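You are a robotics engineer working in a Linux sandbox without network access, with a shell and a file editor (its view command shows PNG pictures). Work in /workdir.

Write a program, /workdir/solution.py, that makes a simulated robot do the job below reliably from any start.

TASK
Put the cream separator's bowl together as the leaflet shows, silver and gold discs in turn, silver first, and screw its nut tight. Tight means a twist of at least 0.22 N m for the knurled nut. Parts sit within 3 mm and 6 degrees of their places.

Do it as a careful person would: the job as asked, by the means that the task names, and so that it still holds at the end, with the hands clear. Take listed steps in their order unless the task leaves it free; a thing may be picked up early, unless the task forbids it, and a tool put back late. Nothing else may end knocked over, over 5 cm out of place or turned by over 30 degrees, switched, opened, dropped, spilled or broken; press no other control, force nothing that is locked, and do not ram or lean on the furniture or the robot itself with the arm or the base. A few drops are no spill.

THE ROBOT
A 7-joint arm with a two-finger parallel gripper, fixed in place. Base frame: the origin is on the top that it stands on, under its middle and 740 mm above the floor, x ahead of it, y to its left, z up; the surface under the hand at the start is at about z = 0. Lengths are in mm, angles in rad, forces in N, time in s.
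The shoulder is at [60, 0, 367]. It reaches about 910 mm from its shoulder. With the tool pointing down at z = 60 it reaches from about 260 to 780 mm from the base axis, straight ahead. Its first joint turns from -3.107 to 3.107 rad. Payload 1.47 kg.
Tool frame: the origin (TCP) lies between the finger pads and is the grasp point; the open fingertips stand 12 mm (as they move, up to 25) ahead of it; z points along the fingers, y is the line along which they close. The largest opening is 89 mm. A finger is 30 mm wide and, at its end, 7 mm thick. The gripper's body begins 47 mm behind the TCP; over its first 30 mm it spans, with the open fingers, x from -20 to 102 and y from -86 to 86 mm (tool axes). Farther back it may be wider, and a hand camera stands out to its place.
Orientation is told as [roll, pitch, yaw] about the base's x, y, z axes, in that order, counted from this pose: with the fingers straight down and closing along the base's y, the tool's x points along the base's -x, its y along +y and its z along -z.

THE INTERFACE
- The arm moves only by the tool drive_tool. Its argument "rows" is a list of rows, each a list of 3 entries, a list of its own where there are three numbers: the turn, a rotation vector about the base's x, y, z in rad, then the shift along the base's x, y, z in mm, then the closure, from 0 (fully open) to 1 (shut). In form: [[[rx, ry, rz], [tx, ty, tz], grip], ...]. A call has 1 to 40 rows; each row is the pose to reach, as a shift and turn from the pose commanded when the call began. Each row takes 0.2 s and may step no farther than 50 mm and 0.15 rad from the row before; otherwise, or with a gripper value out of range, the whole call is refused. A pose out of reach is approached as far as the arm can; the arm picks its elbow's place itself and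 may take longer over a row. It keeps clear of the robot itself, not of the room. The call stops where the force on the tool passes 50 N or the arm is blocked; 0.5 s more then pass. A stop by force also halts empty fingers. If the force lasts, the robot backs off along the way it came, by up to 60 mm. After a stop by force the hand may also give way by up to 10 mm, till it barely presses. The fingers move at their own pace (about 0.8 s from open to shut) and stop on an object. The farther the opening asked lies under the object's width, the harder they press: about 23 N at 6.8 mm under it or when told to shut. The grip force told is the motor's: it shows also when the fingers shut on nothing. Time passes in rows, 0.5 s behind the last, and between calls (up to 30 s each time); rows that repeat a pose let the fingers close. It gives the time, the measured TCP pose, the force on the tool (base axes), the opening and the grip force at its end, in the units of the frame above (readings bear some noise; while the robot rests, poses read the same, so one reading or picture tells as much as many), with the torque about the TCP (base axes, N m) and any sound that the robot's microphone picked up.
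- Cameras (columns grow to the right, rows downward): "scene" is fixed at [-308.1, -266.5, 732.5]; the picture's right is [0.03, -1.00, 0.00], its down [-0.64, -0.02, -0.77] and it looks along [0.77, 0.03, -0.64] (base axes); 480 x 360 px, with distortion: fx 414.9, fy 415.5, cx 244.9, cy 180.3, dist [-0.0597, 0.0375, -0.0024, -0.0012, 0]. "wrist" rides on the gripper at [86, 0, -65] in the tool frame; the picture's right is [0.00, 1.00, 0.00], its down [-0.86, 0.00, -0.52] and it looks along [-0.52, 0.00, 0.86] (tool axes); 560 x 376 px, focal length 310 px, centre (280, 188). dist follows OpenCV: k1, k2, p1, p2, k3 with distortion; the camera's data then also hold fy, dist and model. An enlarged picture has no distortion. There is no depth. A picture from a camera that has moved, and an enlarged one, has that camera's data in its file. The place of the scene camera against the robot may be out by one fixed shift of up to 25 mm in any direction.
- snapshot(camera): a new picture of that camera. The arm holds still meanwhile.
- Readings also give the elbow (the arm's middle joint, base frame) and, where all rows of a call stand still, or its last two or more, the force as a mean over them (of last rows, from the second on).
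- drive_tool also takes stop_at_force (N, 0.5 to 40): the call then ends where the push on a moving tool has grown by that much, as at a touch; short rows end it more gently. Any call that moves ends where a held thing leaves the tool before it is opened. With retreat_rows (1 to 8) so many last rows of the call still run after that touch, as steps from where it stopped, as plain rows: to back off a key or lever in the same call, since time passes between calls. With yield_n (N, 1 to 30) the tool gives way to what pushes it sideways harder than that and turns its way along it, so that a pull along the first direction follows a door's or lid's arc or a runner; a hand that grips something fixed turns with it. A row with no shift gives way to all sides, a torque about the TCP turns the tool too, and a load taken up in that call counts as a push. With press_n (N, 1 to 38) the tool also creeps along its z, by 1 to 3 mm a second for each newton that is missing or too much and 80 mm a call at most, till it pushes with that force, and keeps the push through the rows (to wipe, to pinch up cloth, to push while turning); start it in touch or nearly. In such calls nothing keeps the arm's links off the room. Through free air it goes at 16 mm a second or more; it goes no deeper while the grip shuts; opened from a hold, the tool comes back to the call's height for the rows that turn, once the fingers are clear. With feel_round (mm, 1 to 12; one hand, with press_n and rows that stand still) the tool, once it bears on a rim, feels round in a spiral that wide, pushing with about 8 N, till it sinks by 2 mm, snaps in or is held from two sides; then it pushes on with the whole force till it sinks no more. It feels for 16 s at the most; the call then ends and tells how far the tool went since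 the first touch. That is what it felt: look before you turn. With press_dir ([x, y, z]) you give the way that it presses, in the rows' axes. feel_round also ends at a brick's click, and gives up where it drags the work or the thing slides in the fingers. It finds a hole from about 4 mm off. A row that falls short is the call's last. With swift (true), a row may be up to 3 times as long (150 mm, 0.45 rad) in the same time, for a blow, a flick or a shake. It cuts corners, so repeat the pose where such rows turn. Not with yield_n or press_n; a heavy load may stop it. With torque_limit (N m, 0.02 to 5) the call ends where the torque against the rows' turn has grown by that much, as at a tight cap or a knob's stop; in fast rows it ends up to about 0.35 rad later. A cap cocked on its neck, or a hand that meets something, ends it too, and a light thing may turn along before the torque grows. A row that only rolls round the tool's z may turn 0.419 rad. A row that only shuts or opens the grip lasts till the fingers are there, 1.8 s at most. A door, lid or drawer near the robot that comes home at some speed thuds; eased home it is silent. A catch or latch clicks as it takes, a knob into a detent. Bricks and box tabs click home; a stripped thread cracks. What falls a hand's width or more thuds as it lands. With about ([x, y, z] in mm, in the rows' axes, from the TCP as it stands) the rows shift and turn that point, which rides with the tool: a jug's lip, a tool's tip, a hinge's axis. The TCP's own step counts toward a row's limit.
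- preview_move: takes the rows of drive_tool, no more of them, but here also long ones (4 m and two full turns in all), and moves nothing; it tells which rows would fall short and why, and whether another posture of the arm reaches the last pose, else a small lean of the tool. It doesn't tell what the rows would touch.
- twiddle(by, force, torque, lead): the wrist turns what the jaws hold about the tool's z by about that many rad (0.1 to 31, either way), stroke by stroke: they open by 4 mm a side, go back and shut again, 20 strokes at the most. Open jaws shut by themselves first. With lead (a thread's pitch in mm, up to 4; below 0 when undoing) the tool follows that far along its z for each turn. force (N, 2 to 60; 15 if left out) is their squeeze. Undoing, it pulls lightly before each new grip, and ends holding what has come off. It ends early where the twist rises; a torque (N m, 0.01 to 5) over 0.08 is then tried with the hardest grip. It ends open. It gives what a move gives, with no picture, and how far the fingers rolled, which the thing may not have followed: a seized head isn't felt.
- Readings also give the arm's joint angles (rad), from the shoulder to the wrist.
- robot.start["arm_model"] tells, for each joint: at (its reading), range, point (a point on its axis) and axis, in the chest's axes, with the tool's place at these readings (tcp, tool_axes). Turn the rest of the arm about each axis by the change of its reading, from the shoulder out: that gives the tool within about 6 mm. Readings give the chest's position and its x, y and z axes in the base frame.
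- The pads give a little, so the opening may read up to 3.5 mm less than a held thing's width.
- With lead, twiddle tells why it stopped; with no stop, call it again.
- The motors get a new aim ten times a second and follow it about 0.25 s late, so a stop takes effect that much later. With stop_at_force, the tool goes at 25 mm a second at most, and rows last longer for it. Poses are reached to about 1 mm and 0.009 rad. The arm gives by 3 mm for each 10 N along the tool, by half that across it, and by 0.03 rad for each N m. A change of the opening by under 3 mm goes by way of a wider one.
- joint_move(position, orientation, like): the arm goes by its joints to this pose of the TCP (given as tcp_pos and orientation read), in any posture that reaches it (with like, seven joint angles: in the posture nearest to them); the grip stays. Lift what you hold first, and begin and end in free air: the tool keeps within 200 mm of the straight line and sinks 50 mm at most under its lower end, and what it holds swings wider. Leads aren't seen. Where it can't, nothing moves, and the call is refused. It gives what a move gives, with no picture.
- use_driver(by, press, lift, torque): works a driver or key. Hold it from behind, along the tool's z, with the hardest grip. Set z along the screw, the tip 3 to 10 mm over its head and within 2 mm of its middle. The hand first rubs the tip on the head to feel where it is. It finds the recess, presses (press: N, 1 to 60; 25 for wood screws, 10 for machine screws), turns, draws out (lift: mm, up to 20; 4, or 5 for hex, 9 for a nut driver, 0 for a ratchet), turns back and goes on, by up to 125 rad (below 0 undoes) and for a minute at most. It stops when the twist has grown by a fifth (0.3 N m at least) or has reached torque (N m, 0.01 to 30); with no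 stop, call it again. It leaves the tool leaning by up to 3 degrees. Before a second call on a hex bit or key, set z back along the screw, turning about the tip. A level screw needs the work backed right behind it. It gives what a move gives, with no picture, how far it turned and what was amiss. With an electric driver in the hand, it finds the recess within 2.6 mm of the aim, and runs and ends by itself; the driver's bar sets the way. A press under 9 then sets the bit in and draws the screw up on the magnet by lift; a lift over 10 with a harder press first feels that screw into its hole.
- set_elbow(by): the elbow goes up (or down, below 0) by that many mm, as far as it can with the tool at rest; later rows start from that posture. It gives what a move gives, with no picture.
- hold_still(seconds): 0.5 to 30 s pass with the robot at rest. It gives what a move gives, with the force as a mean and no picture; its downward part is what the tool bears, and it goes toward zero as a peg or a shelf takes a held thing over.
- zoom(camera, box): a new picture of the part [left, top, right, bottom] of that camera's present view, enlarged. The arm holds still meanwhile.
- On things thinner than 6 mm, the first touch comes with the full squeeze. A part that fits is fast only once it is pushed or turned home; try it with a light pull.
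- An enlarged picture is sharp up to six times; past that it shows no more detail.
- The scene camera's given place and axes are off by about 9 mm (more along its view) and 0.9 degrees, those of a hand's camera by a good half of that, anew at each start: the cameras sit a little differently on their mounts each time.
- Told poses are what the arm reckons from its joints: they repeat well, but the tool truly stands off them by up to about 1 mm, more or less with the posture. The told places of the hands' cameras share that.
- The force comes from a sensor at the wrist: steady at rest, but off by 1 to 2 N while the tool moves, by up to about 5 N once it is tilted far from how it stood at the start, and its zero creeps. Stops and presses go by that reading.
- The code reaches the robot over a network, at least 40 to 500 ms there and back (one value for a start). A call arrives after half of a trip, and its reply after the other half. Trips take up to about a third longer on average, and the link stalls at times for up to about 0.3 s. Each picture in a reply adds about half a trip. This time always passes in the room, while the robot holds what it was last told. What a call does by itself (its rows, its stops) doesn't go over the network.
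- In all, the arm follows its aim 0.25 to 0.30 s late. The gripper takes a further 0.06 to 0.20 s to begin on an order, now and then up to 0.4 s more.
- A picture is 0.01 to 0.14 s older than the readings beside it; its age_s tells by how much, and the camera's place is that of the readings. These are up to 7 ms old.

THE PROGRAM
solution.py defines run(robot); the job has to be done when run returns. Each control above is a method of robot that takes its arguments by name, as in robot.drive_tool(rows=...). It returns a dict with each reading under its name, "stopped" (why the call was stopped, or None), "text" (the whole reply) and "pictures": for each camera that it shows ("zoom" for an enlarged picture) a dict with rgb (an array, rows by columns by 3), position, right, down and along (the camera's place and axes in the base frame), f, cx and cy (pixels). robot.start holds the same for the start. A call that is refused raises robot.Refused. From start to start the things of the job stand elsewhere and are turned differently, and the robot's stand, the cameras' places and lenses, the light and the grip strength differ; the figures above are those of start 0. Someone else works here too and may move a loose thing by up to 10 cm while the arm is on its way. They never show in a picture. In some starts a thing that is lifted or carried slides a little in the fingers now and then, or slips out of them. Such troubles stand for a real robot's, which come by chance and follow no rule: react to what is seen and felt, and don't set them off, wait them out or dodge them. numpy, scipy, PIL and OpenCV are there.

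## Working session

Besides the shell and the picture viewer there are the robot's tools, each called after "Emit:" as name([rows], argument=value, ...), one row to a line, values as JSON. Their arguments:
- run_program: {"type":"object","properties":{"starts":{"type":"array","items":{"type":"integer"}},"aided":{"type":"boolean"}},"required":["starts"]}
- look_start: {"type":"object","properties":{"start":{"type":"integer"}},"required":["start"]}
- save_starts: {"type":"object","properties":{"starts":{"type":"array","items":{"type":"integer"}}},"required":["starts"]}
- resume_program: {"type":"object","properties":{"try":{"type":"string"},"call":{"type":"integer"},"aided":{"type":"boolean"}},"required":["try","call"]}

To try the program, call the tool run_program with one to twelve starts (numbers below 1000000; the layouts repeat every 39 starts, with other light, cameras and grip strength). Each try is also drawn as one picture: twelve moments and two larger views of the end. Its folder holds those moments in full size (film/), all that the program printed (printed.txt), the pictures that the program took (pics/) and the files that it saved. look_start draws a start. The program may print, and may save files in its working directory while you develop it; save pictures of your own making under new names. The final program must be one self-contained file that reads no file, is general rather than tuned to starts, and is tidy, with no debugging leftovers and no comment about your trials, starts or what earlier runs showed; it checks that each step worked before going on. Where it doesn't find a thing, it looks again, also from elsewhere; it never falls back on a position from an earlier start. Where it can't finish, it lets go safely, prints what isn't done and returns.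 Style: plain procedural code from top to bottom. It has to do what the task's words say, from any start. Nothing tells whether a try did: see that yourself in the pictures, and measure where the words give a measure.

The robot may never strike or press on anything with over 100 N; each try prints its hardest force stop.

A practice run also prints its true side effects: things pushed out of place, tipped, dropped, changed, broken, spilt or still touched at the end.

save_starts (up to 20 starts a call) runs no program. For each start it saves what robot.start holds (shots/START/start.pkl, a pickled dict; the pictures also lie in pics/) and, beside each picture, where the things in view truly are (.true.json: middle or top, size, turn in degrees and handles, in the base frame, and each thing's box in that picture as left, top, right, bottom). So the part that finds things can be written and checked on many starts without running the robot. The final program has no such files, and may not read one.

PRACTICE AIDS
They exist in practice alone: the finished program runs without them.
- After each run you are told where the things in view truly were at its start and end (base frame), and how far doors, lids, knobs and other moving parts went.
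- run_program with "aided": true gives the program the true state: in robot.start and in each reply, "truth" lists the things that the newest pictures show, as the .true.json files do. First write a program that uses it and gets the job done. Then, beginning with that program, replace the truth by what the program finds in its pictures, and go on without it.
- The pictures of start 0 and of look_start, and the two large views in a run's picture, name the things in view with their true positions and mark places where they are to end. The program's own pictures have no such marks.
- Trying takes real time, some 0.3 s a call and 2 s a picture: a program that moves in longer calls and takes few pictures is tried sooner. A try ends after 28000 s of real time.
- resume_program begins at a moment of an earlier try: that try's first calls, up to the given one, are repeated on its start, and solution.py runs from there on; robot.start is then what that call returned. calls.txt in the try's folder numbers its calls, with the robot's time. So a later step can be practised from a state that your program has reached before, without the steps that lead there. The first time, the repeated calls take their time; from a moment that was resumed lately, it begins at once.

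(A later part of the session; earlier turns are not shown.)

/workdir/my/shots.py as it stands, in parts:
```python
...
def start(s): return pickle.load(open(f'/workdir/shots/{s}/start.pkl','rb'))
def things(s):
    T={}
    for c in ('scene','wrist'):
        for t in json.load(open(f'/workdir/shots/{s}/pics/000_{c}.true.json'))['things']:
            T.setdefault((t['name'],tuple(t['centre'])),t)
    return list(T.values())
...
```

View /workdir/my/m1.png

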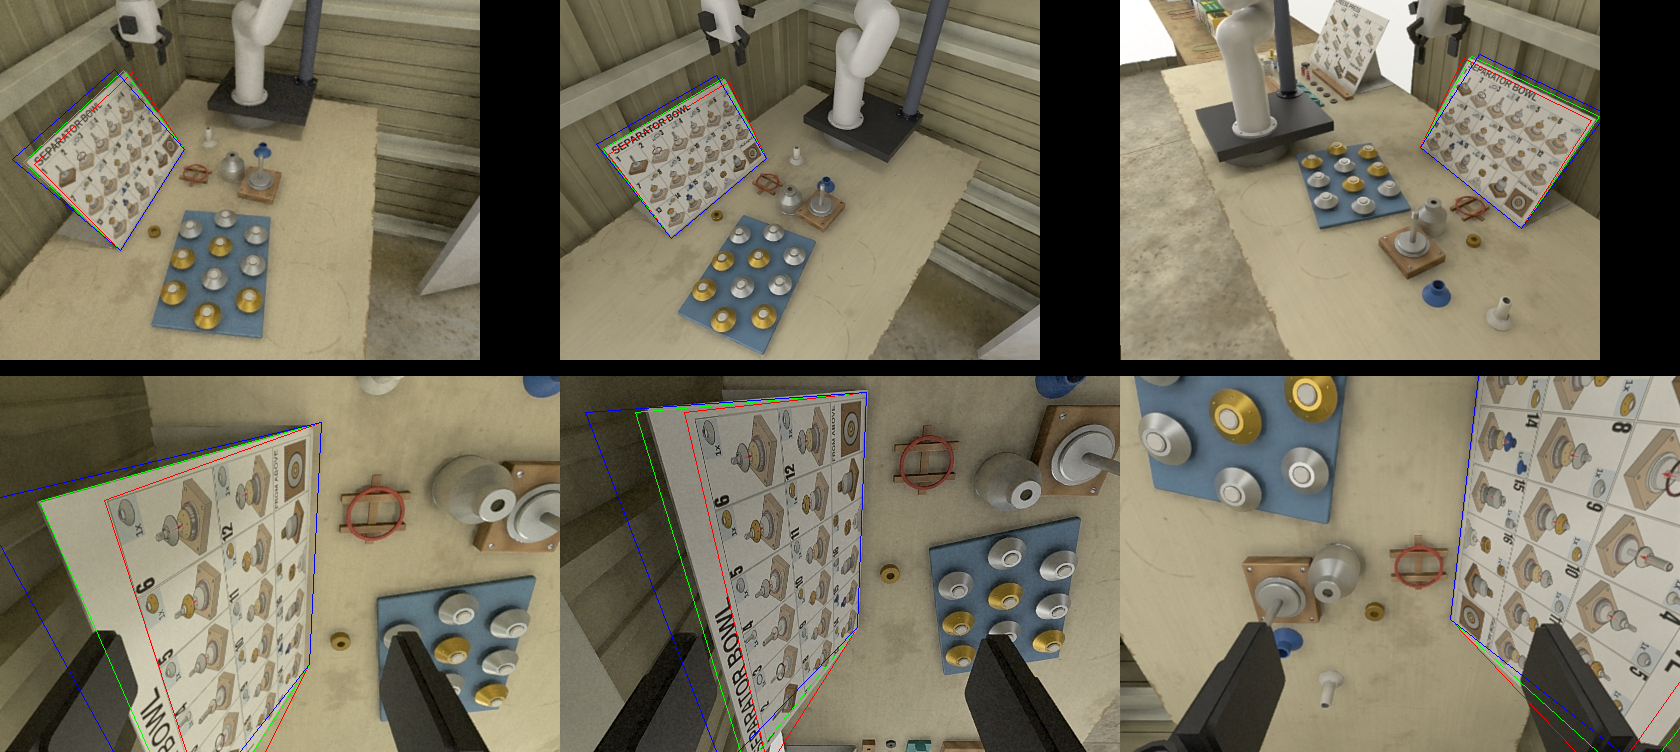

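```bash
cd /workdir; ls; cat src/00_head.py; cat src/10_see.py
```

```text
my
pics
runs
shots
solution.py
src
start0
"""Assemble the cream separator's bowl: ring, distributor, ten discs, necked disc, hood, nut.

Every part is a solid of revolution. It is found by fitting its circles to the edges in the hand
camera's pictures, measured again in the fingers beside the spindle, lowered by feel and checked
where it sits. Lengths are in mm, angles in rad.
"""
from types import SimpleNamespace as Record

import cv2
import numpy as np
from scipy.optimize import least_squares, minimize
from scipy.spatial.transform import Rotation

UP = np.array([0.0, 0.0, 1.0])

# Shapes, as (radius, height over the foot): "body" is the outer profile, "edges" are the circles
# that show as edges, "skin" is a circle on which the colour is read.
DISC = dict(body=[(30, 0), (30, 2), (15.3, 16.4)], edges=[(30, 1.6), (15.3, 16.4), (11.4, 16.4)],
            skin=(23, 8.9), rests=24.2)
SHAPES = {
    "base": Record(body=[(39.5, 26), (39.5, 33), (32.4, 33.1), (32.4, 39), (31, 41), (7, 41.1), (7, 123), (5.4, 125)],
                   edges=[(39.3, 32.8), (31, 41), (5.4, 125)], skin=(47, 25), rests=0, colour="wood"),
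    "ring": Record(body=[(38.5, 0), (38.5, 0.1)], edges=[(38.5, 2.4), (33.7, 2.4)],
                   skin=(36.1, 4.2), rests=12, colour="red"),
    "distributor": Record(body=[(26, 0), (26, 3), (13.5, 16), (10.8, 16.1), (10.8, 59), (9.2, 62)],
                          edges=[(26, 2.5), (10.8, 59), (7.5, 62)], skin=(20, 9.3), rests=0, colour="grey"),
    "silver disc": Record(colour="grey", **DISC),
    "gold disc": Record(colour="gold", **DISC),
    "necked disc": Record(body=[(30, 0), (30, 2), (14.5, 17), (14.5, 33), (13.5, 34)],
                          edges=[(30, 1.6), (14.3, 33.2), (11.5, 34)], skin=(23, 8.9), rests=0, colour="blue"),
    "hood": Record(body=[(36.6, 0), (36, 44), (18.6, 63), (18.6, 80), (17.6, 81)],
                   edges=[(36.6, 1), (36, 43), (18.3, 80.5), (7.6, 81)], skin=(13, 81), rests=0, colour="grey"),
    "nut": Record(body=[(16.8, 0), (16.8, 13), (16, 14)], edges=[(16.3, 13.7), (6.8, 14)],
                  skin=(11.5, 14), rests=0, colour="gold"),
}
EDGE_FLOOR = 0.025
WORKSPACE = np.array([[-100.0, -750.0], [1050.0, 1000.0]])


# ---------------------------------------------------------------- pictures

def turn(vector):
    return Rotation.from_rotvec(vector).as_matrix()


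def unit(vector):
    return vector / np.linalg.norm(vector, axis=-1, keepdims=True)


def make_view(picture, mount=np.zeros(6)):
    """A picture with its camera, corrected by the mount's shift and turn (camera axes)."""
    told = Rotation.from_matrix([picture["right"], picture["down"], picture["along"]]).as_matrix()
    rgb = np.asarray(picture["rgb"])[..., :3].astype(np.float32)
    view = Record(rgb=rgb, told=(np.array(picture["position"], float), told), dist=picture.get("dist"),
                  f=np.array([picture["f"], picture.get("fy") or picture["f"]]),
                  middle=np.array([picture["cx"], picture["cy"]]), clear=np.ones(rgb.shape[:2], np.float32),
                  soft=cv2.GaussianBlur(np.log(rgb + 25), (0, 0), 0.9))
    remount(view, mount)
    return view


def remount(view, mount):
    position, axes = view.told
    view.position = position + mount[:3] @ axes
    view.axes = turn(mount[3:]).T @ axes


def project(view, points):
    local = (points - view.position) @ view.axes.T
    xy = local[..., :2] / np.maximum(local[..., 2:], 5.0)
    if view.dist is not None:
        k1, k2, p1, p2 = view.dist[:4]
        x, y = np.clip(xy[..., 0], -2, 2), np.clip(xy[..., 1], -2, 2)
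        r2 = x * x + y * y
        grow = 1 + k1 * r2 + k2 * r2 * r2
        xy = np.stack([x * grow + 2 * p1 * x * y + p2 * (r2 + 2 * x * x),
                       y * grow + p1 * (r2 + 2 * y * y) + 2 * p2 * x * y], -1)
    return xy * view.f + view.middle


def ground_point(view, pixel, height):
    ray = np.r_[(np.asarray(pixel) - view.middle) / view.f, 1.0] @ view.axes
    return view.position + ray * (height - view.position[2]) / min(ray[2], -0.2)


def sample(image, pixels, border=cv2.BORDER_CONSTANT):
    grid = pixels.astype(np.float32)
    if grid.ndim == 2:
        return cv2.remap(image, grid[None], None, cv2.INTER_LINEAR, borderMode=border)[0]
    return cv2.remap(image, grid, None, cv2.INTER_LINEAR, borderMode=border)


def chroma(rgb):
    """Redness and blueness against green, whatever the brightness."""
    level = np.log(rgb + 6.0)
    return np.stack([level[..., 0] - level[..., 1], level[..., 2] - level[..., 1]], -1)


def bench_tint(view):
    """The chroma of the bench top, the commonest bright warm colour; other colours are judged against it."""
    rgb = view.rgb[view.clear > 0]
    tints = chroma(rgb)
    warm = (tints[:, 0] - tints[:, 1] > 0.08) & (rgb[:, 1] > np.percentile(rgb[:, 1], 35))
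    counts, red, blue = np.histogram2d(*tints[warm].T, bins=80, range=[(-0.4, 0.4), (-0.8, 0.0)])
    i, j = np.unravel_index(cv2.GaussianBlur(counts, (0, 0), 2).argmax(), counts.shape)
    return np.array([red[i], blue[j]]) + 0.005


def has_colour(tint, colour):
    red, blue = tint[..., 0], tint[..., 1]
    return {"grey": (blue > 0.03) & (blue < 0.55) & (np.abs(red) < 0.2),
            "gold": (blue < -0.3) & (red > 0.03) & (red < 0.45),
            "blue": (blue > 0.5) & (red < -0.25),
            "red": red > 0.5,
            "wood": (red > 0.12) & (red < 0.5) & (blue < 0.0)}[colour]


# ---------------------------------------------------------------- finding round parts

def circle(radius, height, count, phase=0.0):
    angles = np.linspace(0, 2 * np.pi, count, endpoint=False) + phase
    return np.stack([radius * np.cos(angles), radius * np.sin(angles), np.full(count, float(height))], -1)


def frame_of(axis):
    """The shortest turn that takes the vertical to this axis."""
    side = np.cross(UP, axis)
    size = np.linalg.norm(side)
    return turn(side / size * np.arctan2(size, axis[2])) if size > 1e-6 else np.diag([1.0, axis[2], axis[2]])


def hidden_by(part, points, eye):
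    """Which of these points the part's body hides from the eye."""
    frame = frame_of(part.axis)
    local, eye = (points - part.foot) @ frame, (eye - part.foot) @ frame
    radii, heights = np.array(SHAPES[part.kind].body).T
    levels = np.unique(np.r_[heights, np.linspace(heights[0], heights[-1], 24)])
    share = (levels - local[:, 2:]) / (eye[2] - local[:, 2:])
    crossing = local[:, None, :2] + share[..., None] * (eye[:2] - local[:, None, :2])
    inside = np.linalg.norm(crossing, axis=-1) < np.interp(levels, heights, radii) - 0.3
    return (inside & (share > 0) & (np.abs(levels - local[:, 2:]) > 1.5)).any(1)


def outline(view, part, others=(), circles=None):
    """The visible points of the part's edge circles, in its own axes, with their tangents and circle numbers."""
    circles = circles or SHAPES[part.kind].edges
    rings = [circle(r, z, int(24 + 1.2 * r)) for r, z in circles]
    points = np.vstack(rings)
    which = np.concatenate([np.full(len(ring), k) for k, ring in enumerate(rings)])
    world = part.foot + points @ frame_of(part.axis).T
    seen = sample(view.clear, project(view, world)) > 0.99
    for body in (part, *others):
        if body.kind != "ring":
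            seen &= ~hidden_by(body, world, view.position)
    return points[seen], unit(np.cross(UP, points[seen])), which[seen], seen.mean()


def find_edges(view, points, tangents, reach):
    """The best edge within reach (pixels) across each model point: its pixel, normal and strength."""
    pixels = project(view, points)
    along = unit(project(view, points + 0.05 * tangents) - pixels)
    normals = np.stack([along[:, 1], -along[:, 0]], -1)
    steps = np.arange(-np.ceil(reach) - 1, np.ceil(reach) + 1.1, 0.5)
    line = pixels[:, None] + steps[None, :, None] * normals[:, None]
    profile = sum(sample(view.soft, line + k * along[:, None], cv2.BORDER_REPLICATE) for k in (-1.5, 0, 1.5)) / 3
    slope = np.linalg.norm(profile[:, 2:] - profile[:, :-2], axis=-1)
    before, here, after = slope[:, :-2], slope[:, 1:-1], slope[:, 2:]
    peaks = (here >= before) & (here > after)
    worth = peaks * np.sqrt(here) * np.exp(-0.7 * (steps[2:-2] / reach) ** 2)
    rows, best = np.arange(len(points)), worth.argmax(1)
    before, here, after = before[rows, best], here[rows, best], after[rows, best]
    offset = steps[2:-2][best] + 0.25 * (before - after) / np.minimum(before - 2 * here + after, -1e-6)
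    return pixels + offset[:, None] * normals, normals, here * peaks[rows, best]


def fit_part(view, guess, freedom=(50, 50, 0.01, 1e-4), reaches=(4, 2.5, 1.2, 0.8), others=(), circles=None):
    """Move a guessed part till its circles lie on the picture's edges.

    freedom: how far it may plausibly be off in x, y, z and tilt; reaches: search widths in mm.
    The result's support is the share of its visible outline that the picture confirms.
    """
    part = Record(kind=guess.kind, foot=np.array(guess.foot, float), axis=np.array(guess.axis, float),
                  support=0.0, shown=0.0)
    scale = view.f[0] / max((part.foot - view.position) @ view.axes[2], 30.0)
    spread = np.array([*freedom, freedom[3]], float)
    start, change = frame_of(part.axis), np.zeros(5)

    def placed(change, points):
        return guess.foot + change[:3] + points @ (start @ turn([change[3], change[4], 0])).T

    for reach in reaches:
        points, tangents, which, part.shown = outline(view, part, others, circles)
        if len(points) < 12:
            return part
        tangents = tangents @ frame_of(part.axis).T
        points = points @ frame_of(part.axis).T @ (start @ turn([change[3], change[4], 0]))
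        pixels, normals, strength = find_edges(view, placed(change, points), tangents, max(reach * scale, 1.5))
        firm = strength > EDGE_FLOOR
        tolerance = max(0.25 * reach * scale, 0.4)

        def misses(change):
            return ((project(view, placed(change, points)) - pixels) * normals).sum(1)

        for _ in range(4):
            miss = misses(change)
            slopes = np.stack([(misses(change + 1e-3 * e) - miss) * 1e3 for e in np.eye(5)], -1)
            weights = firm / (1 + (miss / tolerance) ** 2) / tolerance ** 2 / 4
            change -= np.linalg.solve((slopes.T * weights) @ slopes + np.diag(spread ** -2),
                                      (slopes.T * weights) @ miss + change / spread ** 2)
        part.foot, part.axis = guess.foot + change[:3], start @ turn([change[3], change[4], 0]) @ UP
    good = firm & (np.abs(misses(change)) < max(0.45 * scale, 0.7))
    part.support = float(np.mean([good[which == k].mean() for k in set(which) if (which == k).sum() > 5] or [0]))
    part.marks = (placed(change, points)[good] - part.foot, pixels[good], normals[good])
    return part


def tint_of(view, part, others=()):
    """The part's colour against the bench's."""
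    points, _, _, _ = outline(view, part, others, [SHAPES[part.kind].skin])
    if len(points) < 4:
        return np.full(2, np.nan)
    pixels = project(view, part.foot + points @ frame_of(part.axis).T)
    return np.median(chroma(sample(view.rgb, pixels)), axis=0) - view.tint


def roundness_maps(view, corner, size, cell, circles):
    """For each circle (radius, height), how well it fits the picture round each cell of a level grid."""
    x, y = np.meshgrid(corner[0] + cell * np.arange(size[0]), corner[1] + cell * np.arange(size[1]))
    maps = []
    for radius, height in circles:
        pixels = project(view, np.stack([x, y, np.full(x.shape, height)], -1))
        level = sample(view.soft, pixels, cv2.BORDER_REPLICATE)
        gx, gy = (cv2.Sobel(level, cv2.CV_32F, i, 1 - i, scale=0.125) for i in (1, 0))
        xx, yy, xy = (gx * gx).sum(-1), (gy * gy).sum(-1), (gx * gy).sum(-1)
        weight = sample(view.clear, pixels) / (xx + yy + 0.03 ** 2)
        half = int(radius / cell) + 3
        u, v = np.meshgrid(*[np.arange(-half, half + 1.0)] * 2)
        band = np.exp(-(np.hypot(u, v) - radius / cell) ** 2)
        band /= band.sum() * np.maximum(u * u + v * v, 1)
        maps.append(cv2.filter2D((xx - yy) * weight, -1, band * (u * u - v * v), borderType=cv2.BORDER_CONSTANT)
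                    + cv2.filter2D(2 * xy * weight, -1, band * 2 * u * v, borderType=cv2.BORDER_CONSTANT))
    return maps


def detect(view, kind, near=None, within=0.0, height=None, least=0.55):
    """The upright parts of this kind in the picture (or near a place), the surest first."""
    shape = SHAPES[kind]
    height = shape.rests if height is None else height
    rows, columns = view.clear.shape
    seen = np.array([ground_point(view, (u, v), height)[:2] for u in (0, columns) for v in (0, rows)])
    low, high = np.maximum(seen.min(0), WORKSPACE[0]), np.minimum(seen.max(0), WORKSPACE[1])
    if near is not None:
        low, high = np.maximum(low, near[:2] - within - 45), np.minimum(high, near[:2] + within + 45)
    if (high - low).min() < 30:
        return []
    cell = float(np.clip(0.9 * (view.position[2] - height) / view.f[0], 0.8, 1.8))
    size = ((high - low) / cell).astype(int)
    score = np.mean(roundness_maps(view, low, size, cell, [(r, z + height) for r, z in shape.edges]), axis=0)
    peaks = np.argwhere((score == cv2.dilate(score, np.ones((15, 15)))) & (score > 0.2))
    found = []
    for row, column in sorted(peaks.tolist(), key=lambda p: -score[p[0], p[1]])[:24]:
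        guess = Record(kind=kind, foot=np.r_[low + cell * np.array([column, row]), height], axis=UP)
        if near is not None and np.linalg.norm(guess.foot[:2] - near[:2]) > within:
            continue
        if not has_colour(tint_of(view, guess), shape.colour):
            continue
        part = fit_part(view, guess, (50, 50, 2, 1e-4), (2.5, 1.2, 0.8))
        part.roundness = float(score[row, column])
        if part.support > least and part.shown > 0.4:
            found.append(part)
    return sorted(found, key=lambda part: -part.support - part.roundness)
```

```bash
cd /workdir/my; ls; cat lib.py shots.py kin.py exp2.py mont.py cam.py; cat ../solution.py
```

```text
a.py
cal2.npy
cam.py
exp2.py
explib.py
geo.py
kin.py
lib.py
m1.png
m2.png
mont.py
shots.py
import glob,sys
sys.path.insert(0,'/workdir/my')
for f in sorted(glob.glob('/workdir/src/[0-9]*.py')): exec(compile(open(f).read(),f,'exec'))
NAMES={'sealing ring':'ring','bowl hood':'hood','knurled nut':'nut'}
def drawp(view,parts,sc=2,gamma=0.75,circles=None):
    im=cv2.resize(view.rgb[:,:,::-1],None,fx=sc,fy=sc,interpolation=cv2.INTER_CUBIC)
    im=np.clip((np.clip(im,0,255)/255.)**gamma*255,0,255).astype(np.uint8)
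    for p in parts:
        pts=outline(view,p,circles=circles)[0]
        if not len(pts): continue
        uv=project(view,p.foot+pts@frame_of(p.axis).T)
        for u,v in uv: cv2.circle(im,(int(((u+.5)*sc-.5)*16),int(((v+.5)*sc-.5)*16)),14,(0,0,255),-1,cv2.LINE_AA,4)
        cv2.putText(im,f"{p.kind[:4]} {getattr(p,'support',0):.2f}",tuple((uv.mean(0)*sc).astype(int)),0,.45,(0,255,0),1)
    return im
import pickle,json,numpy as np,cv2
def start(s): return pickle.load(open(f'/workdir/shots/{s}/start.pkl','rb'))
def things(s):
    T={}
    for c in ('scene','wrist'):
        for t in json.load(open(f'/workdir/shots/{s}/pics/000_{c}.true.json'))['things']:
            T.setdefault((t['name'],tuple(t['centre'])),t)
    return list(T.values())
def projd(c,P):
    d=np.asarray(P,float)-c['position']; w=d@c['along']
    x=d@c['right']/w; y=d@c['down']/w
    if 'dist' in c:
        k1,k2,p1,p2,k3=c['dist']; r2=x*x+y*y; f=1+k1*r2+k2*r2*r2
        x,y=x*f+2*p1*x*y+p2*(r2+2*x*x),y*f+p1*(r2+2*y*y)+2*p2*x*y
    return np.stack([c['f']*x+c['cx'],c.get('fy',c['f'])*y+c['cy']],-1)
def fixed_scene(s):
    from scipy.optimize import least_squares
    from geo import corrected
    c=start(s)['pictures']['scene']; T=[t for t in json.load(open(f'/workdir/shots/{s}/pics/000_scene.true.json'))['things'] if 'disc' in t['name'] or 'nut' in t['name'] or 'ring' == t['name'][-4:]]
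    P=np.array([t['centre'] for t in T]); P[:,2]-=2; uv=np.array([[(t['box'][0]+t['box'][2])/2,(t['box'][1]+t['box'][3])/2] for t in T])
    r=least_squares(lambda x:np.r_[(projd(corrected(c,x),P)-uv).ravel(),x[:3]/20,x[3:]/.015],np.zeros(6),loss='soft_l1')
    return corrected(c,r.x)
def rodrigues(a, t):
    K = np.array([[0, -a[2], a[1]], [a[2], 0, -a[0]], [-a[1], a[0], 0]])
    return np.eye(3) + np.sin(t) * K + (1 - np.cos(t)) * K @ K
class Kin:
    def __init__(s,start):
        m=start['arm_model']; s.q0=np.array(m['at']); s.lim=np.array(m['range'])
        ch=np.array(start['chest position'])
        s.pt=np.array(m['point'])+ch; s.ax=np.array(m['axis']); s.ax/=np.linalg.norm(s.ax,axis=1)[:,None]
        s.tcp=np.array(m['tcp'])+ch; s.R=np.array(m['tool_axes']).T
        s.R=Rot.from_matrix(s.R).as_matrix()
    def fk(s,q):
        R=np.eye(3); t=np.zeros(3); P=[];A=[]
        for i in range(7):
            P.append(R@s.pt[i]+t); A.append(R@s.ax[i])
            Ri=rodrigues(s.ax[i],q[i]-s.q0[i])
            t=R@(s.pt[i]-Ri@s.pt[i])+t; R=R@Ri
        return R@s.tcp+t,R@s.R,np.array(P),np.array(A)
    def ik(s,p,R,q=None):
        if q is None:
            h=np.arctan2(p[1],p[0]-60); az=np.arctan2(R[1,0],R[0,0])
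            j7=(h-az+np.pi)%(2*np.pi)-np.pi
            q=np.array([h,0.6,0,2.1,0,0.45-(R[0,2]*np.cos(h)+R[1,2]*np.sin(h)),j7])
        q=np.array(q,float)
        for it in range(60):
            pp,RR,P,A=s.fk(q)
            e=np.r_[(p-pp)/300,Rot.from_matrix(R@RR.T).as_rotvec(),-0.03*q[2],-0.01*q[4]]
            J=np.vstack([np.cross(A,pp-P).T/300,A.T,0.03*np.eye(7)[2],0.01*np.eye(7)[4]])
            d=np.linalg.solve(J.T@J+1e-4*np.eye(7),J.T@e)
            d*=min(1,0.4/np.abs(d).max()); q=np.clip(q+d,s.lim[:,0]+.05,s.lim[:,1]-.05)
            if np.abs(d).max()<1e-3: break
        return q,np.linalg.norm(e[:6])*300
def tip(w): return float(np.interp(w,[0,8,20,34,45,60,75,89],[23.6,24.2,24.4,23.8,22.8,20.4,16.6,11.5]))
def G(w): return float(np.clip(1-w/89,0,1))
def jk(p,R):
    q,e=S.K.ik(np.array(p,float),R); print('ik',np.round(q,2),round(e,1))
    jm(p,R,q)
def truth(r=None):
    r=r or call('snapshot',camera='scene')
    return r['truth']
def show(name,near):
    T=[t for t in truth() if t['name']==name]
    if T:
        t=min(T,key=lambda t:np.hypot(*(np.array(t['centre'][:2])-near[:2]))); print('  TRUE',t['name'],t['centre'],t['size'],t['tilt'],t['foot_top_z'])
def look(P,mm):
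    p=np.array(S.r['tcp_pos']); R=rot_of(S.r)
    c=dict(position=p+R@CAM,right=R[:,1],down=R@[-.8564,0,-.5164],along=R@[-.5164,0,.8564],f=310,cx=280,cy=188,rgb=np.zeros((376,560)))
    return zoom_at('wrist',c,P,mm)
def at(P,R,g): return np.array(P,float)-R@np.array(g,float)
def settle(p,R=None):
    go(p,R,hold=2)
B=np.array([395.0,84.7,0])
UP=np.array([0,0,1.])
def go(p,R=None,grip=None,step=45,rstep=0.14,hold=0,**k):
    if getattr(S,'cmd',None) is None: S.cmd=(np.array(S.r['tcp_pos']),rot_of(S.r))
    p0,Rn=S.cmd
    if R is None: R=Rn
    if p is None: p=p0
    if grip is not None: S.grip=grip
    rv=Rot.from_matrix(R@Rn.T).as_rotvec(); d=np.array(p,float)-p0
    n=int(max(1,np.ceil(np.linalg.norm(d)/step),np.ceil(np.linalg.norm(rv)/rstep)))
    assert n+hold<=40,n
    rows=[[list(rv*i/n),list(d*i/n),S.grip] for i in list(range(1,n+1))+[n]*hold]
    r=call('drive_tool',rows=rows,**k)
    S.cmd=(np.array(p,float),R) if not r['stopped'] else (np.array(r['tcp_pos']),R)
    print('go',np.round(p,1),'err',np.round(np.array(r['tcp_pos'])-p,1),np.round(Rot.from_matrix(rot_of(r)@R.T).as_rotvec()*1000),'F',r['ft_force'],'w',r['grip_width'],r['grasp_force'],(r['stopped'] or '')[:30],r.get('sound',''))
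    return r
def jk(p,R):
    q,e=S.K.ik(np.array(p,float),R); jm(p,R,q); S.cmd=(np.array(p,float),R)
import sys, cv2, numpy as np
def mont(files, cols, out, scale=1.0):
    ims=[cv2.imread(f) if isinstance(f,str) else f for f in files]
    ims=[cv2.resize(i,None,fx=scale,fy=scale,interpolation=cv2.INTER_AREA if scale<1 else cv2.INTER_CUBIC) for i in ims]
    h=max(i.shape[0] for i in ims); w=max(i.shape[1] for i in ims)
    rows=(len(ims)+cols-1)//cols
    M=np.zeros((rows*h,cols*w,3),np.uint8)
    for k,i in enumerate(ims):
        M[(k//cols)*h:(k//cols)*h+i.shape[0],(k%cols)*w:(k%cols)*w+i.shape[1]]=i
    cv2.imwrite(out,M)
if __name__=='__main__':
    mont(sys.argv[4:],int(sys.argv[2]),sys.argv[1],float(sys.argv[3]))
import json,cv2,numpy as np
def load(f):
    c=json.load(open(f.replace('.png','.json')))
    for k in('position','right','down','along','dist'):
        if k in c: c[k]=np.array(c[k],float)
    c['rgb']=cv2.imread(f)[:,:,::-1].copy(); return c
def proj(c,P):
    d=np.asarray(P,float)-c['position']
    x=d@c['right']/(d@c['along']); y=d@c['down']/(d@c['along'])
    return np.stack([c['f']*x+c['cx'],c.get('fy',c['f'])*y+c['cy']],-1)
import numpy as np, cv2, pickle
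from scipy.spatial.transform import Rotation as Rot
R0=np.diag([-1.,1,-1])
def rot_of(r): return Rot.from_euler('xyz',r['orientation']).as_matrix()@R0
def rpy(R): return Rot.from_matrix(R@R0).as_euler('xyz')
def tool_R(az,tilt):
    # az: horizontal direction of tool +x (camera side); tilt>0 raises the camera
    return Rot.from_euler('z',az-np.pi).as_matrix()@Rot.from_euler('y',tilt).as_matrix()@R0
CAM=np.array([86.,0,-65])
class S: pass
def init(robot):
    S.robot=robot; S.r=robot.start; S.grip=0.
def call(name,**k):
    r=getattr(S.robot,name)(**k)
    if 'tcp_pos' in r: S.r=r
    return r
def go(p,R=None,grip=None,step=45,rstep=0.14,hold=0,**k):
    p0=np.array(S.r['tcp_pos']); Rn=rot_of(S.r)
    if R is None: R=Rn
    if grip is not None: S.grip=grip
    rv=Rot.from_matrix(R@Rn.T).as_rotvec(); d=np.array(p,float)-p0
    n=int(max(1,np.ceil(np.linalg.norm(d)/step),np.ceil(np.linalg.norm(rv)/rstep)))
    assert n+hold<=40,n
    rows=[[list(rv*i/n),list(d*i/n),S.grip] for i in list(range(1,n+1))+[n]*hold]
    r=call('drive_tool',rows=rows,**k)
    print('go',np.round(p,1),'->',r['tcp_pos'],'F',r['ft_force'],'M',r['moment'],'w',r['grip_width'],r['grasp_force'],r['stopped'],'t',r['time_s'])
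    return r
def jm(p,R,like=None):
    k=dict(position=list(map(float,p)),orientation=list(map(float,rpy(R))))
    if like is not None: k['like']=list(map(float,like))
    r=call('joint_move',**k)
    print('jm',np.round(p,1),'->',r['tcp_pos'],r['joint angles'],r['stopped'],'t',r['time_s'])
    return r
def proj(c,P):
    d=np.asarray(P,float)-c['position']
    x=d@c['right']/(d@c['along']); y=d@c['down']/(d@c['along'])
    return np.stack([c['f']*x+c['cx'],c.get('fy',c['f'])*y+c['cy']],-1)
def zoom_at(cam,c,P,mm):
    u,v=proj(c,P); h=c['f']*mm/2/((np.asarray(P)-c['position'])@c['along'])
    H,W=c['rgb'].shape[:2]; w=h*W/H
    b=[max(0,u-w),max(0,v-h),min(W,u+w),min(H,v+h)]
    return call('zoom',camera=cam,box=[float(x) for x in b])['pictures']['zoom']
def view(P,az,tilt,dist,off=0):
    R=tool_R(az,tilt); al=R@np.array([-.5164,0,.8564]); dn=R@np.array([-.8564,0,-.5164])
    return np.array(P,float)-al*dist+dn*off-R@CAM,R
def rodrigues(a, t):
    K = np.array([[0, -a[2], a[1]], [a[2], 0, -a[0]], [-a[1], a[0], 0]])
    return np.eye(3) + np.sin(t) * K + (1 - np.cos(t)) * K @ K
class Kin:
    def __init__(s,start):
        m=start['arm_model']; s.q0=np.array(m['at']); s.lim=np.array(m['range'])
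        ch=np.array(start['chest position'])
        s.pt=np.array(m['point'])+ch; s.ax=np.array(m['axis']); s.ax/=np.linalg.norm(s.ax,axis=1)[:,None]
        s.tcp=np.array(m['tcp'])+ch; s.R=np.array(m['tool_axes']).T
        s.R=Rot.from_matrix(s.R).as_matrix()
    def fk(s,q):
        R=np.eye(3); t=np.zeros(3); P=[];A=[]
        for i in range(7):
            P.append(R@s.pt[i]+t); A.append(R@s.ax[i])
            Ri=rodrigues(s.ax[i],q[i]-s.q0[i])
            t=R@(s.pt[i]-Ri@s.pt[i])+t; R=R@Ri
        return R@s.tcp+t,R@s.R,np.array(P),np.array(A)
    def ik(s,p,R,q=None):
        if q is None:
            h=np.arctan2(p[1],p[0]-60); az=np.arctan2(R[1,0],R[0,0])
            j7=(h-az+np.pi)%(2*np.pi)-np.pi
            q=np.array([h,0.6,0,2.1,0,0.45-(R[0,2]*np.cos(h)+R[1,2]*np.sin(h)),j7])
        q=np.array(q,float)
        for it in range(60):
            pp,RR,P,A=s.fk(q)
            e=np.r_[(p-pp)/300,Rot.from_matrix(R@RR.T).as_rotvec(),-0.03*q[2],-0.01*q[4]]
            J=np.vstack([np.cross(A,pp-P).T/300,A.T,0.03*np.eye(7)[2],0.01*np.eye(7)[4]])
            d=np.linalg.solve(J.T@J+1e-4*np.eye(7),J.T@e)
            d*=min(1,0.4/np.abs(d).max()); q=np.clip(q+d,s.lim[:,0]+.05,s.lim[:,1]-.05)
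            if np.abs(d).max()<1e-3: break
        return q,np.linalg.norm(e[:6])*300
def tip(w): return float(np.interp(w,[0,8,20,34,45,60,75,89],[23.6,24.2,24.4,23.8,22.8,20.4,16.6,11.5]))
def G(w): return float(np.clip(1-w/89,0,1))
def jk(p,R):
    q,e=S.K.ik(np.array(p,float),R); print('ik',np.round(q,2),round(e,1))
    jm(p,R,q)
def truth(r=None):
    r=r or call('snapshot',camera='scene')
    return r['truth']
def show(name,near):
    T=[t for t in truth() if t['name']==name]
    if T:
        t=min(T,key=lambda t:np.hypot(*(np.array(t['centre'][:2])-near[:2]))); print('  TRUE',t['name'],t['centre'],t['size'],t['tilt'],t['foot_top_z'])
def look(P,mm):
    p=np.array(S.r['tcp_pos']); R=rot_of(S.r)
    c=dict(position=p+R@CAM,right=R[:,1],down=R@[-.8564,0,-.5164],along=R@[-.5164,0,.8564],f=310,cx=280,cy=188,rgb=np.zeros((376,560)))
    return zoom_at('wrist',c,P,mm)
def at(P,R,g): return np.array(P,float)-R@np.array(g,float)
def settle(p,R=None):
    go(p,R,hold=2)
B=np.array([395.0,84.7,0])
UP=np.array([0,0,1.])
def go(p,R=None,grip=None,step=45,rstep=0.14,hold=0,**k):
    if getattr(S,'cmd',None) is None: S.cmd=(np.array(S.r['tcp_pos']),rot_of(S.r))
    p0,Rn=S.cmd
    if R is None: R=Rn
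    if p is None: p=p0
    if grip is not None: S.grip=grip
    rv=Rot.from_matrix(R@Rn.T).as_rotvec(); d=np.array(p,float)-p0
    n=int(max(1,np.ceil(np.linalg.norm(d)/step),np.ceil(np.linalg.norm(rv)/rstep)))
    assert n+hold<=40,n
    rows=[[list(rv*i/n),list(d*i/n),S.grip] for i in list(range(1,n+1))+[n]*hold]
    r=call('drive_tool',rows=rows,**k)
    S.cmd=(np.array(p,float),R) if not r['stopped'] else (np.array(r['tcp_pos']),R)
    print('go',np.round(p,1),'err',np.round(np.array(r['tcp_pos'])-p,1),np.round(Rot.from_matrix(rot_of(r)@R.T).as_rotvec()*1000),'F',r['ft_force'],'w',r['grip_width'],r['grasp_force'],(r['stopped'] or '')[:30],r.get('sound',''))
    return r
def jk(p,R):
    q,e=S.K.ik(np.array(p,float),R); jm(p,R,q); S.cmd=(np.array(p,float),R)
def run(robot):
    init(robot); S.K=Kin(robot.start)
    t=0.66
    def move(name,C,az,g,wopen,zrel,zhover,wrel,t=t,azp=-1.2,off=(0,0,0)):
        C=np.array(C,float); R=tool_R(az,t)
        go(np.r_[S.r['tcp_pos'][:2],220],grip=G(wopen))
        jk(at(np.r_[C[:2],170],R,g),R)
        settle(at(C+UP*30,R,g),R)
        go(at(C,R,g),R,step=5,hold=1,stop_at_force=5)
        go(None,grip=1,hold=2); look(C,100)
        go(at(np.r_[C[:2],zhover+10],R,g),R,step=25); show(name,C)
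        R=tool_R(azp,t); Bo=B+off
        settle(at(Bo+UP*zhover,R,g),R); look(B+UP*zhover,100); show(name,B)
        go(at(Bo+UP*zrel,R,g),R,step=4,stop_at_force=4); show(name,B)
        if wrel is None: return
        go(None,grip=G(wrel),hold=2); show(name,B)
        go(S.cmd[0]+UP*100); look(B+UP*60,100); show(name,B)
    move('sealing ring',[551,-58,14.],np.radians(-144+90),[-8,36,tip(4)-6],22,43,154,14)
    move('distributor',[341,-3,50.],-1.5,[0,0,tip(22)-10],50,91,185,40)
    move('silver disc',[455,272,25.],-0.5,[-6,0,tip(60)-6],75,52,135,72)
    move('gold disc',[550,261,25.],-0.5,[-6,0,tip(60)-6],75,55,135,72)
    move('silver disc',[500,187,25.],-0.5,[-6,0,tip(60)-6],75,58,135,72)
    move('necked disc',[392,-235,26.],-1.7,[-4,0,tip(29)-7],50,78,160,45)
    move('bowl hood',[486,39,73.],-1.2,[-4,0,tip(37)-7],60,108,205,55)
    move('knurled nut',[683,89,7.],1.0,[0,0,tip(32)-5.5],55,120,145,None,t=0,azp=0.2)
    for i in range(3):
        r=call('twiddle',by=12,lead=1.5,torque=0.35,force=15); print(r['text']); show('knurled nut',B)
```

View /workdir/start0/pics/000_scene.png

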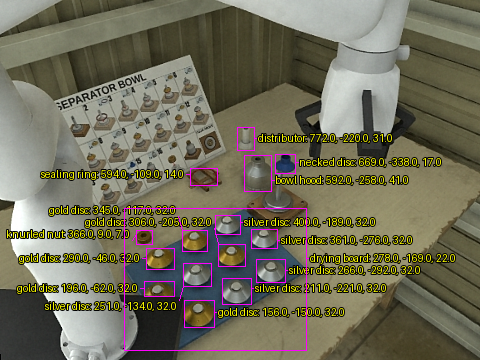

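```bash
cd /workdir/my; python3 mont.py m1.png 4 0.8 $(for s in 0 1 2 3 4 5 6 7 8 9 10 11; do echo ../shots/$s/pics/000_scene.png; done); python3 - <<'E'
from shots import *
s=start(0)
for k,v in s.items():
    if k not in('pictures','text'): print(k,v)
for t in things(0): print(t)
E
```

```text
stopped None
time_s 0.0
tcp_pos [224.2, -395.2, 367.0]
orientation [0.0, 0.0, 0.0]
ft_force [0.0, 0.0, 0.0]
moment [0.0, 0.0, 0.0]
grip_width 88.9
grasp_force 0.1
joint angles [-1.243, -0.162, 0.061, 2.1, 0.01, 1.204, 1.955]
elbow [64.1, -2.8, 665.0]
chest position [-0.1, 0.1, 367.1]
chest axes [[1.0, 0.0002, 0.0], [-0.0002, 1.0, 0.0], [0.0, 0.0, 1.0]]
arm_model {'at': [-1.24355, -0.16214, 0.06178, 2.1005, 0.011, 1.20358, 1.95529], 'range': [[-3.05433, 3.05433], [-2.02458, 2.05949], [-3.05433, 3.05433], [-0.05236, 3.15905], [-3.05433, 3.05433], [-1.65806, 3.10669], [-3.05433, 3.05433]], 'point': [[60.0, 0.0, 0.0], [60.0, 0.0, 0.0], [44.8, 44.8, 289.2], [64.5, -3.1, 297.7], [195.6, -324.9, 246.8], [195.6, -324.9, 246.8], [224.1, -395.3, 149.8]], 'axis': [[0.0, 0.0, 1.0], [0.9469, 0.3215, 0.0], [-0.0519, 0.1529, 0.9869], [0.9255, 0.3786, -0.01], [0.35, -0.865, -0.3595], [0.927, 0.375, 0.0003], [0.0001, 0.0006, -1.0]], 'slides': [False, False, False, False, False, False, False], 'tcp': [224.1, -395.2, 0.0], 'tool_axes': [[-1.0, 0.0001, -0.0001], [0.0001, 1.0, 0.0006], [0.0001, 0.0006, -1.0]]}
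{'name': 'silver disc', 'centre': [251.0, -134.0, 32.0], 'size': [60.0, 60.0, 16.0], 'yaw': -52.0, 'tilt': 0, 'foot_top_z': [24.0, 41.0], 'box': [183, 263, 211, 286]}
{'name': 'gold disc', 'centre': [156.0, -150.0, 32.0], 'size': [60.0, 60.0, 16.0], 'yaw': -52.0, 'tilt': 0, 'foot_top_z': [24.0, 41.0], 'box': [184, 300, 214, 327]}
{'name': 'silver disc', 'centre': [211.0, -221.0, 32.0], 'size': [60.0, 60.0, 16.0], 'yaw': -52.0, 'tilt': 0, 'foot_top_z': [24.0, 41.0], 'box': [222, 278, 251, 304]}
{'name': 'gold disc', 'centre': [290.0, -46.0, 32.0], 'size': [60.0, 60.0, 16.0], 'yaw': -52.0, 'tilt': 0, 'foot_top_z': [24.0, 41.0], 'box': [146, 248, 174, 269]}
{'name': 'silver disc', 'centre': [400.0, -189.0, 32.0], 'size': [60.0, 60.0, 16.0], 'yaw': -52.0, 'tilt': 0, 'foot_top_z': [24.0, 41.0], 'box': [215, 215, 240, 234]}
{'name': 'gold disc', 'centre': [196.0, -62.0, 32.0], 'size': [60.0, 60.0, 16.0], 'yaw': -52.0, 'tilt': 0, 'foot_top_z': [24.0, 41.0], 'box': [144, 281, 174, 296]}
{'name': 'silver disc', 'centre': [266.0, -292.0, 32.0], 'size': [60.0, 60.0, 16.0], 'yaw': -52.0, 'tilt': 0, 'foot_top_z': [24.0, 41.0], 'box': [256, 259, 285, 282]}
{'name': 'gold disc', 'centre': [306.0, -205.0, 32.0], 'size': [60.0, 60.0, 16.0], 'yaw': -52.0, 'tilt': 0, 'foot_top_z': [24.0, 41.0], 'box': [218, 244, 245, 266]}
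{'name': 'silver disc', 'centre': [361.0, -276.0, 32.0], 'size': [60.0, 60.0, 16.0], 'yaw': -52.0, 'tilt': 0, 'foot_top_z': [24.0, 41.0], 'box': [251, 229, 277, 248]}
{'name': 'gold disc', 'centre': [345.0, -117.0, 32.0], 'size': [60.0, 60.0, 16.0], 'yaw': -52.0, 'tilt': 0, 'foot_top_z': [24.0, 41.0], 'box': [182, 230, 207, 251]}
{'name': 'sealing ring', 'centre': [594.0, -109.0, 14.0], 'size': [77.0, 77.0, 4.0], 'yaw': -45.0, 'tilt': 0, 'foot_top_z': [12.0, 16.0], 'box': [190, 168, 217, 185]}
{'name': 'distributor', 'centre': [772.0, -220.0, 31.0], 'size': [52.0, 52.0, 62.0], 'yaw': 140.0, 'tilt': 0, 'foot_top_z': [0.0, 62.0], 'box': [237, 127, 254, 150]}
{'name': 'necked disc', 'centre': [669.0, -338.0, 17.0], 'size': [60.0, 60.0, 34.0], 'yaw': -52.0, 'tilt': 0, 'foot_top_z': [0.0, 34.0], 'box': [275, 154, 295, 173]}
{'name': 'bowl hood', 'centre': [592.0, -258.0, 41.0], 'size': [74.0, 72.0, 81.0], 'yaw': 51.0, 'tilt': 0, 'foot_top_z': [0.0, 81.0], 'box': [244, 155, 271, 191]}
{'name': 'knurled nut', 'centre': [366.0, 9.0, 7.0], 'size': [34.0, 32.0, 14.0], 'yaw': 141.0, 'tilt': 0, 'foot_top_z': [0.0, 14.0], 'box': [136, 230, 152, 244]}
{'name': 'drying board', 'centre': [278.0, -169.0, 22.0], 'size': [330.0, 240.0, 44.0], 'yaw': -52.0, 'tilt': 0, 'foot_top_z': [0.0, 44.0], 'box': [124, 208, 306, 350]}
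```

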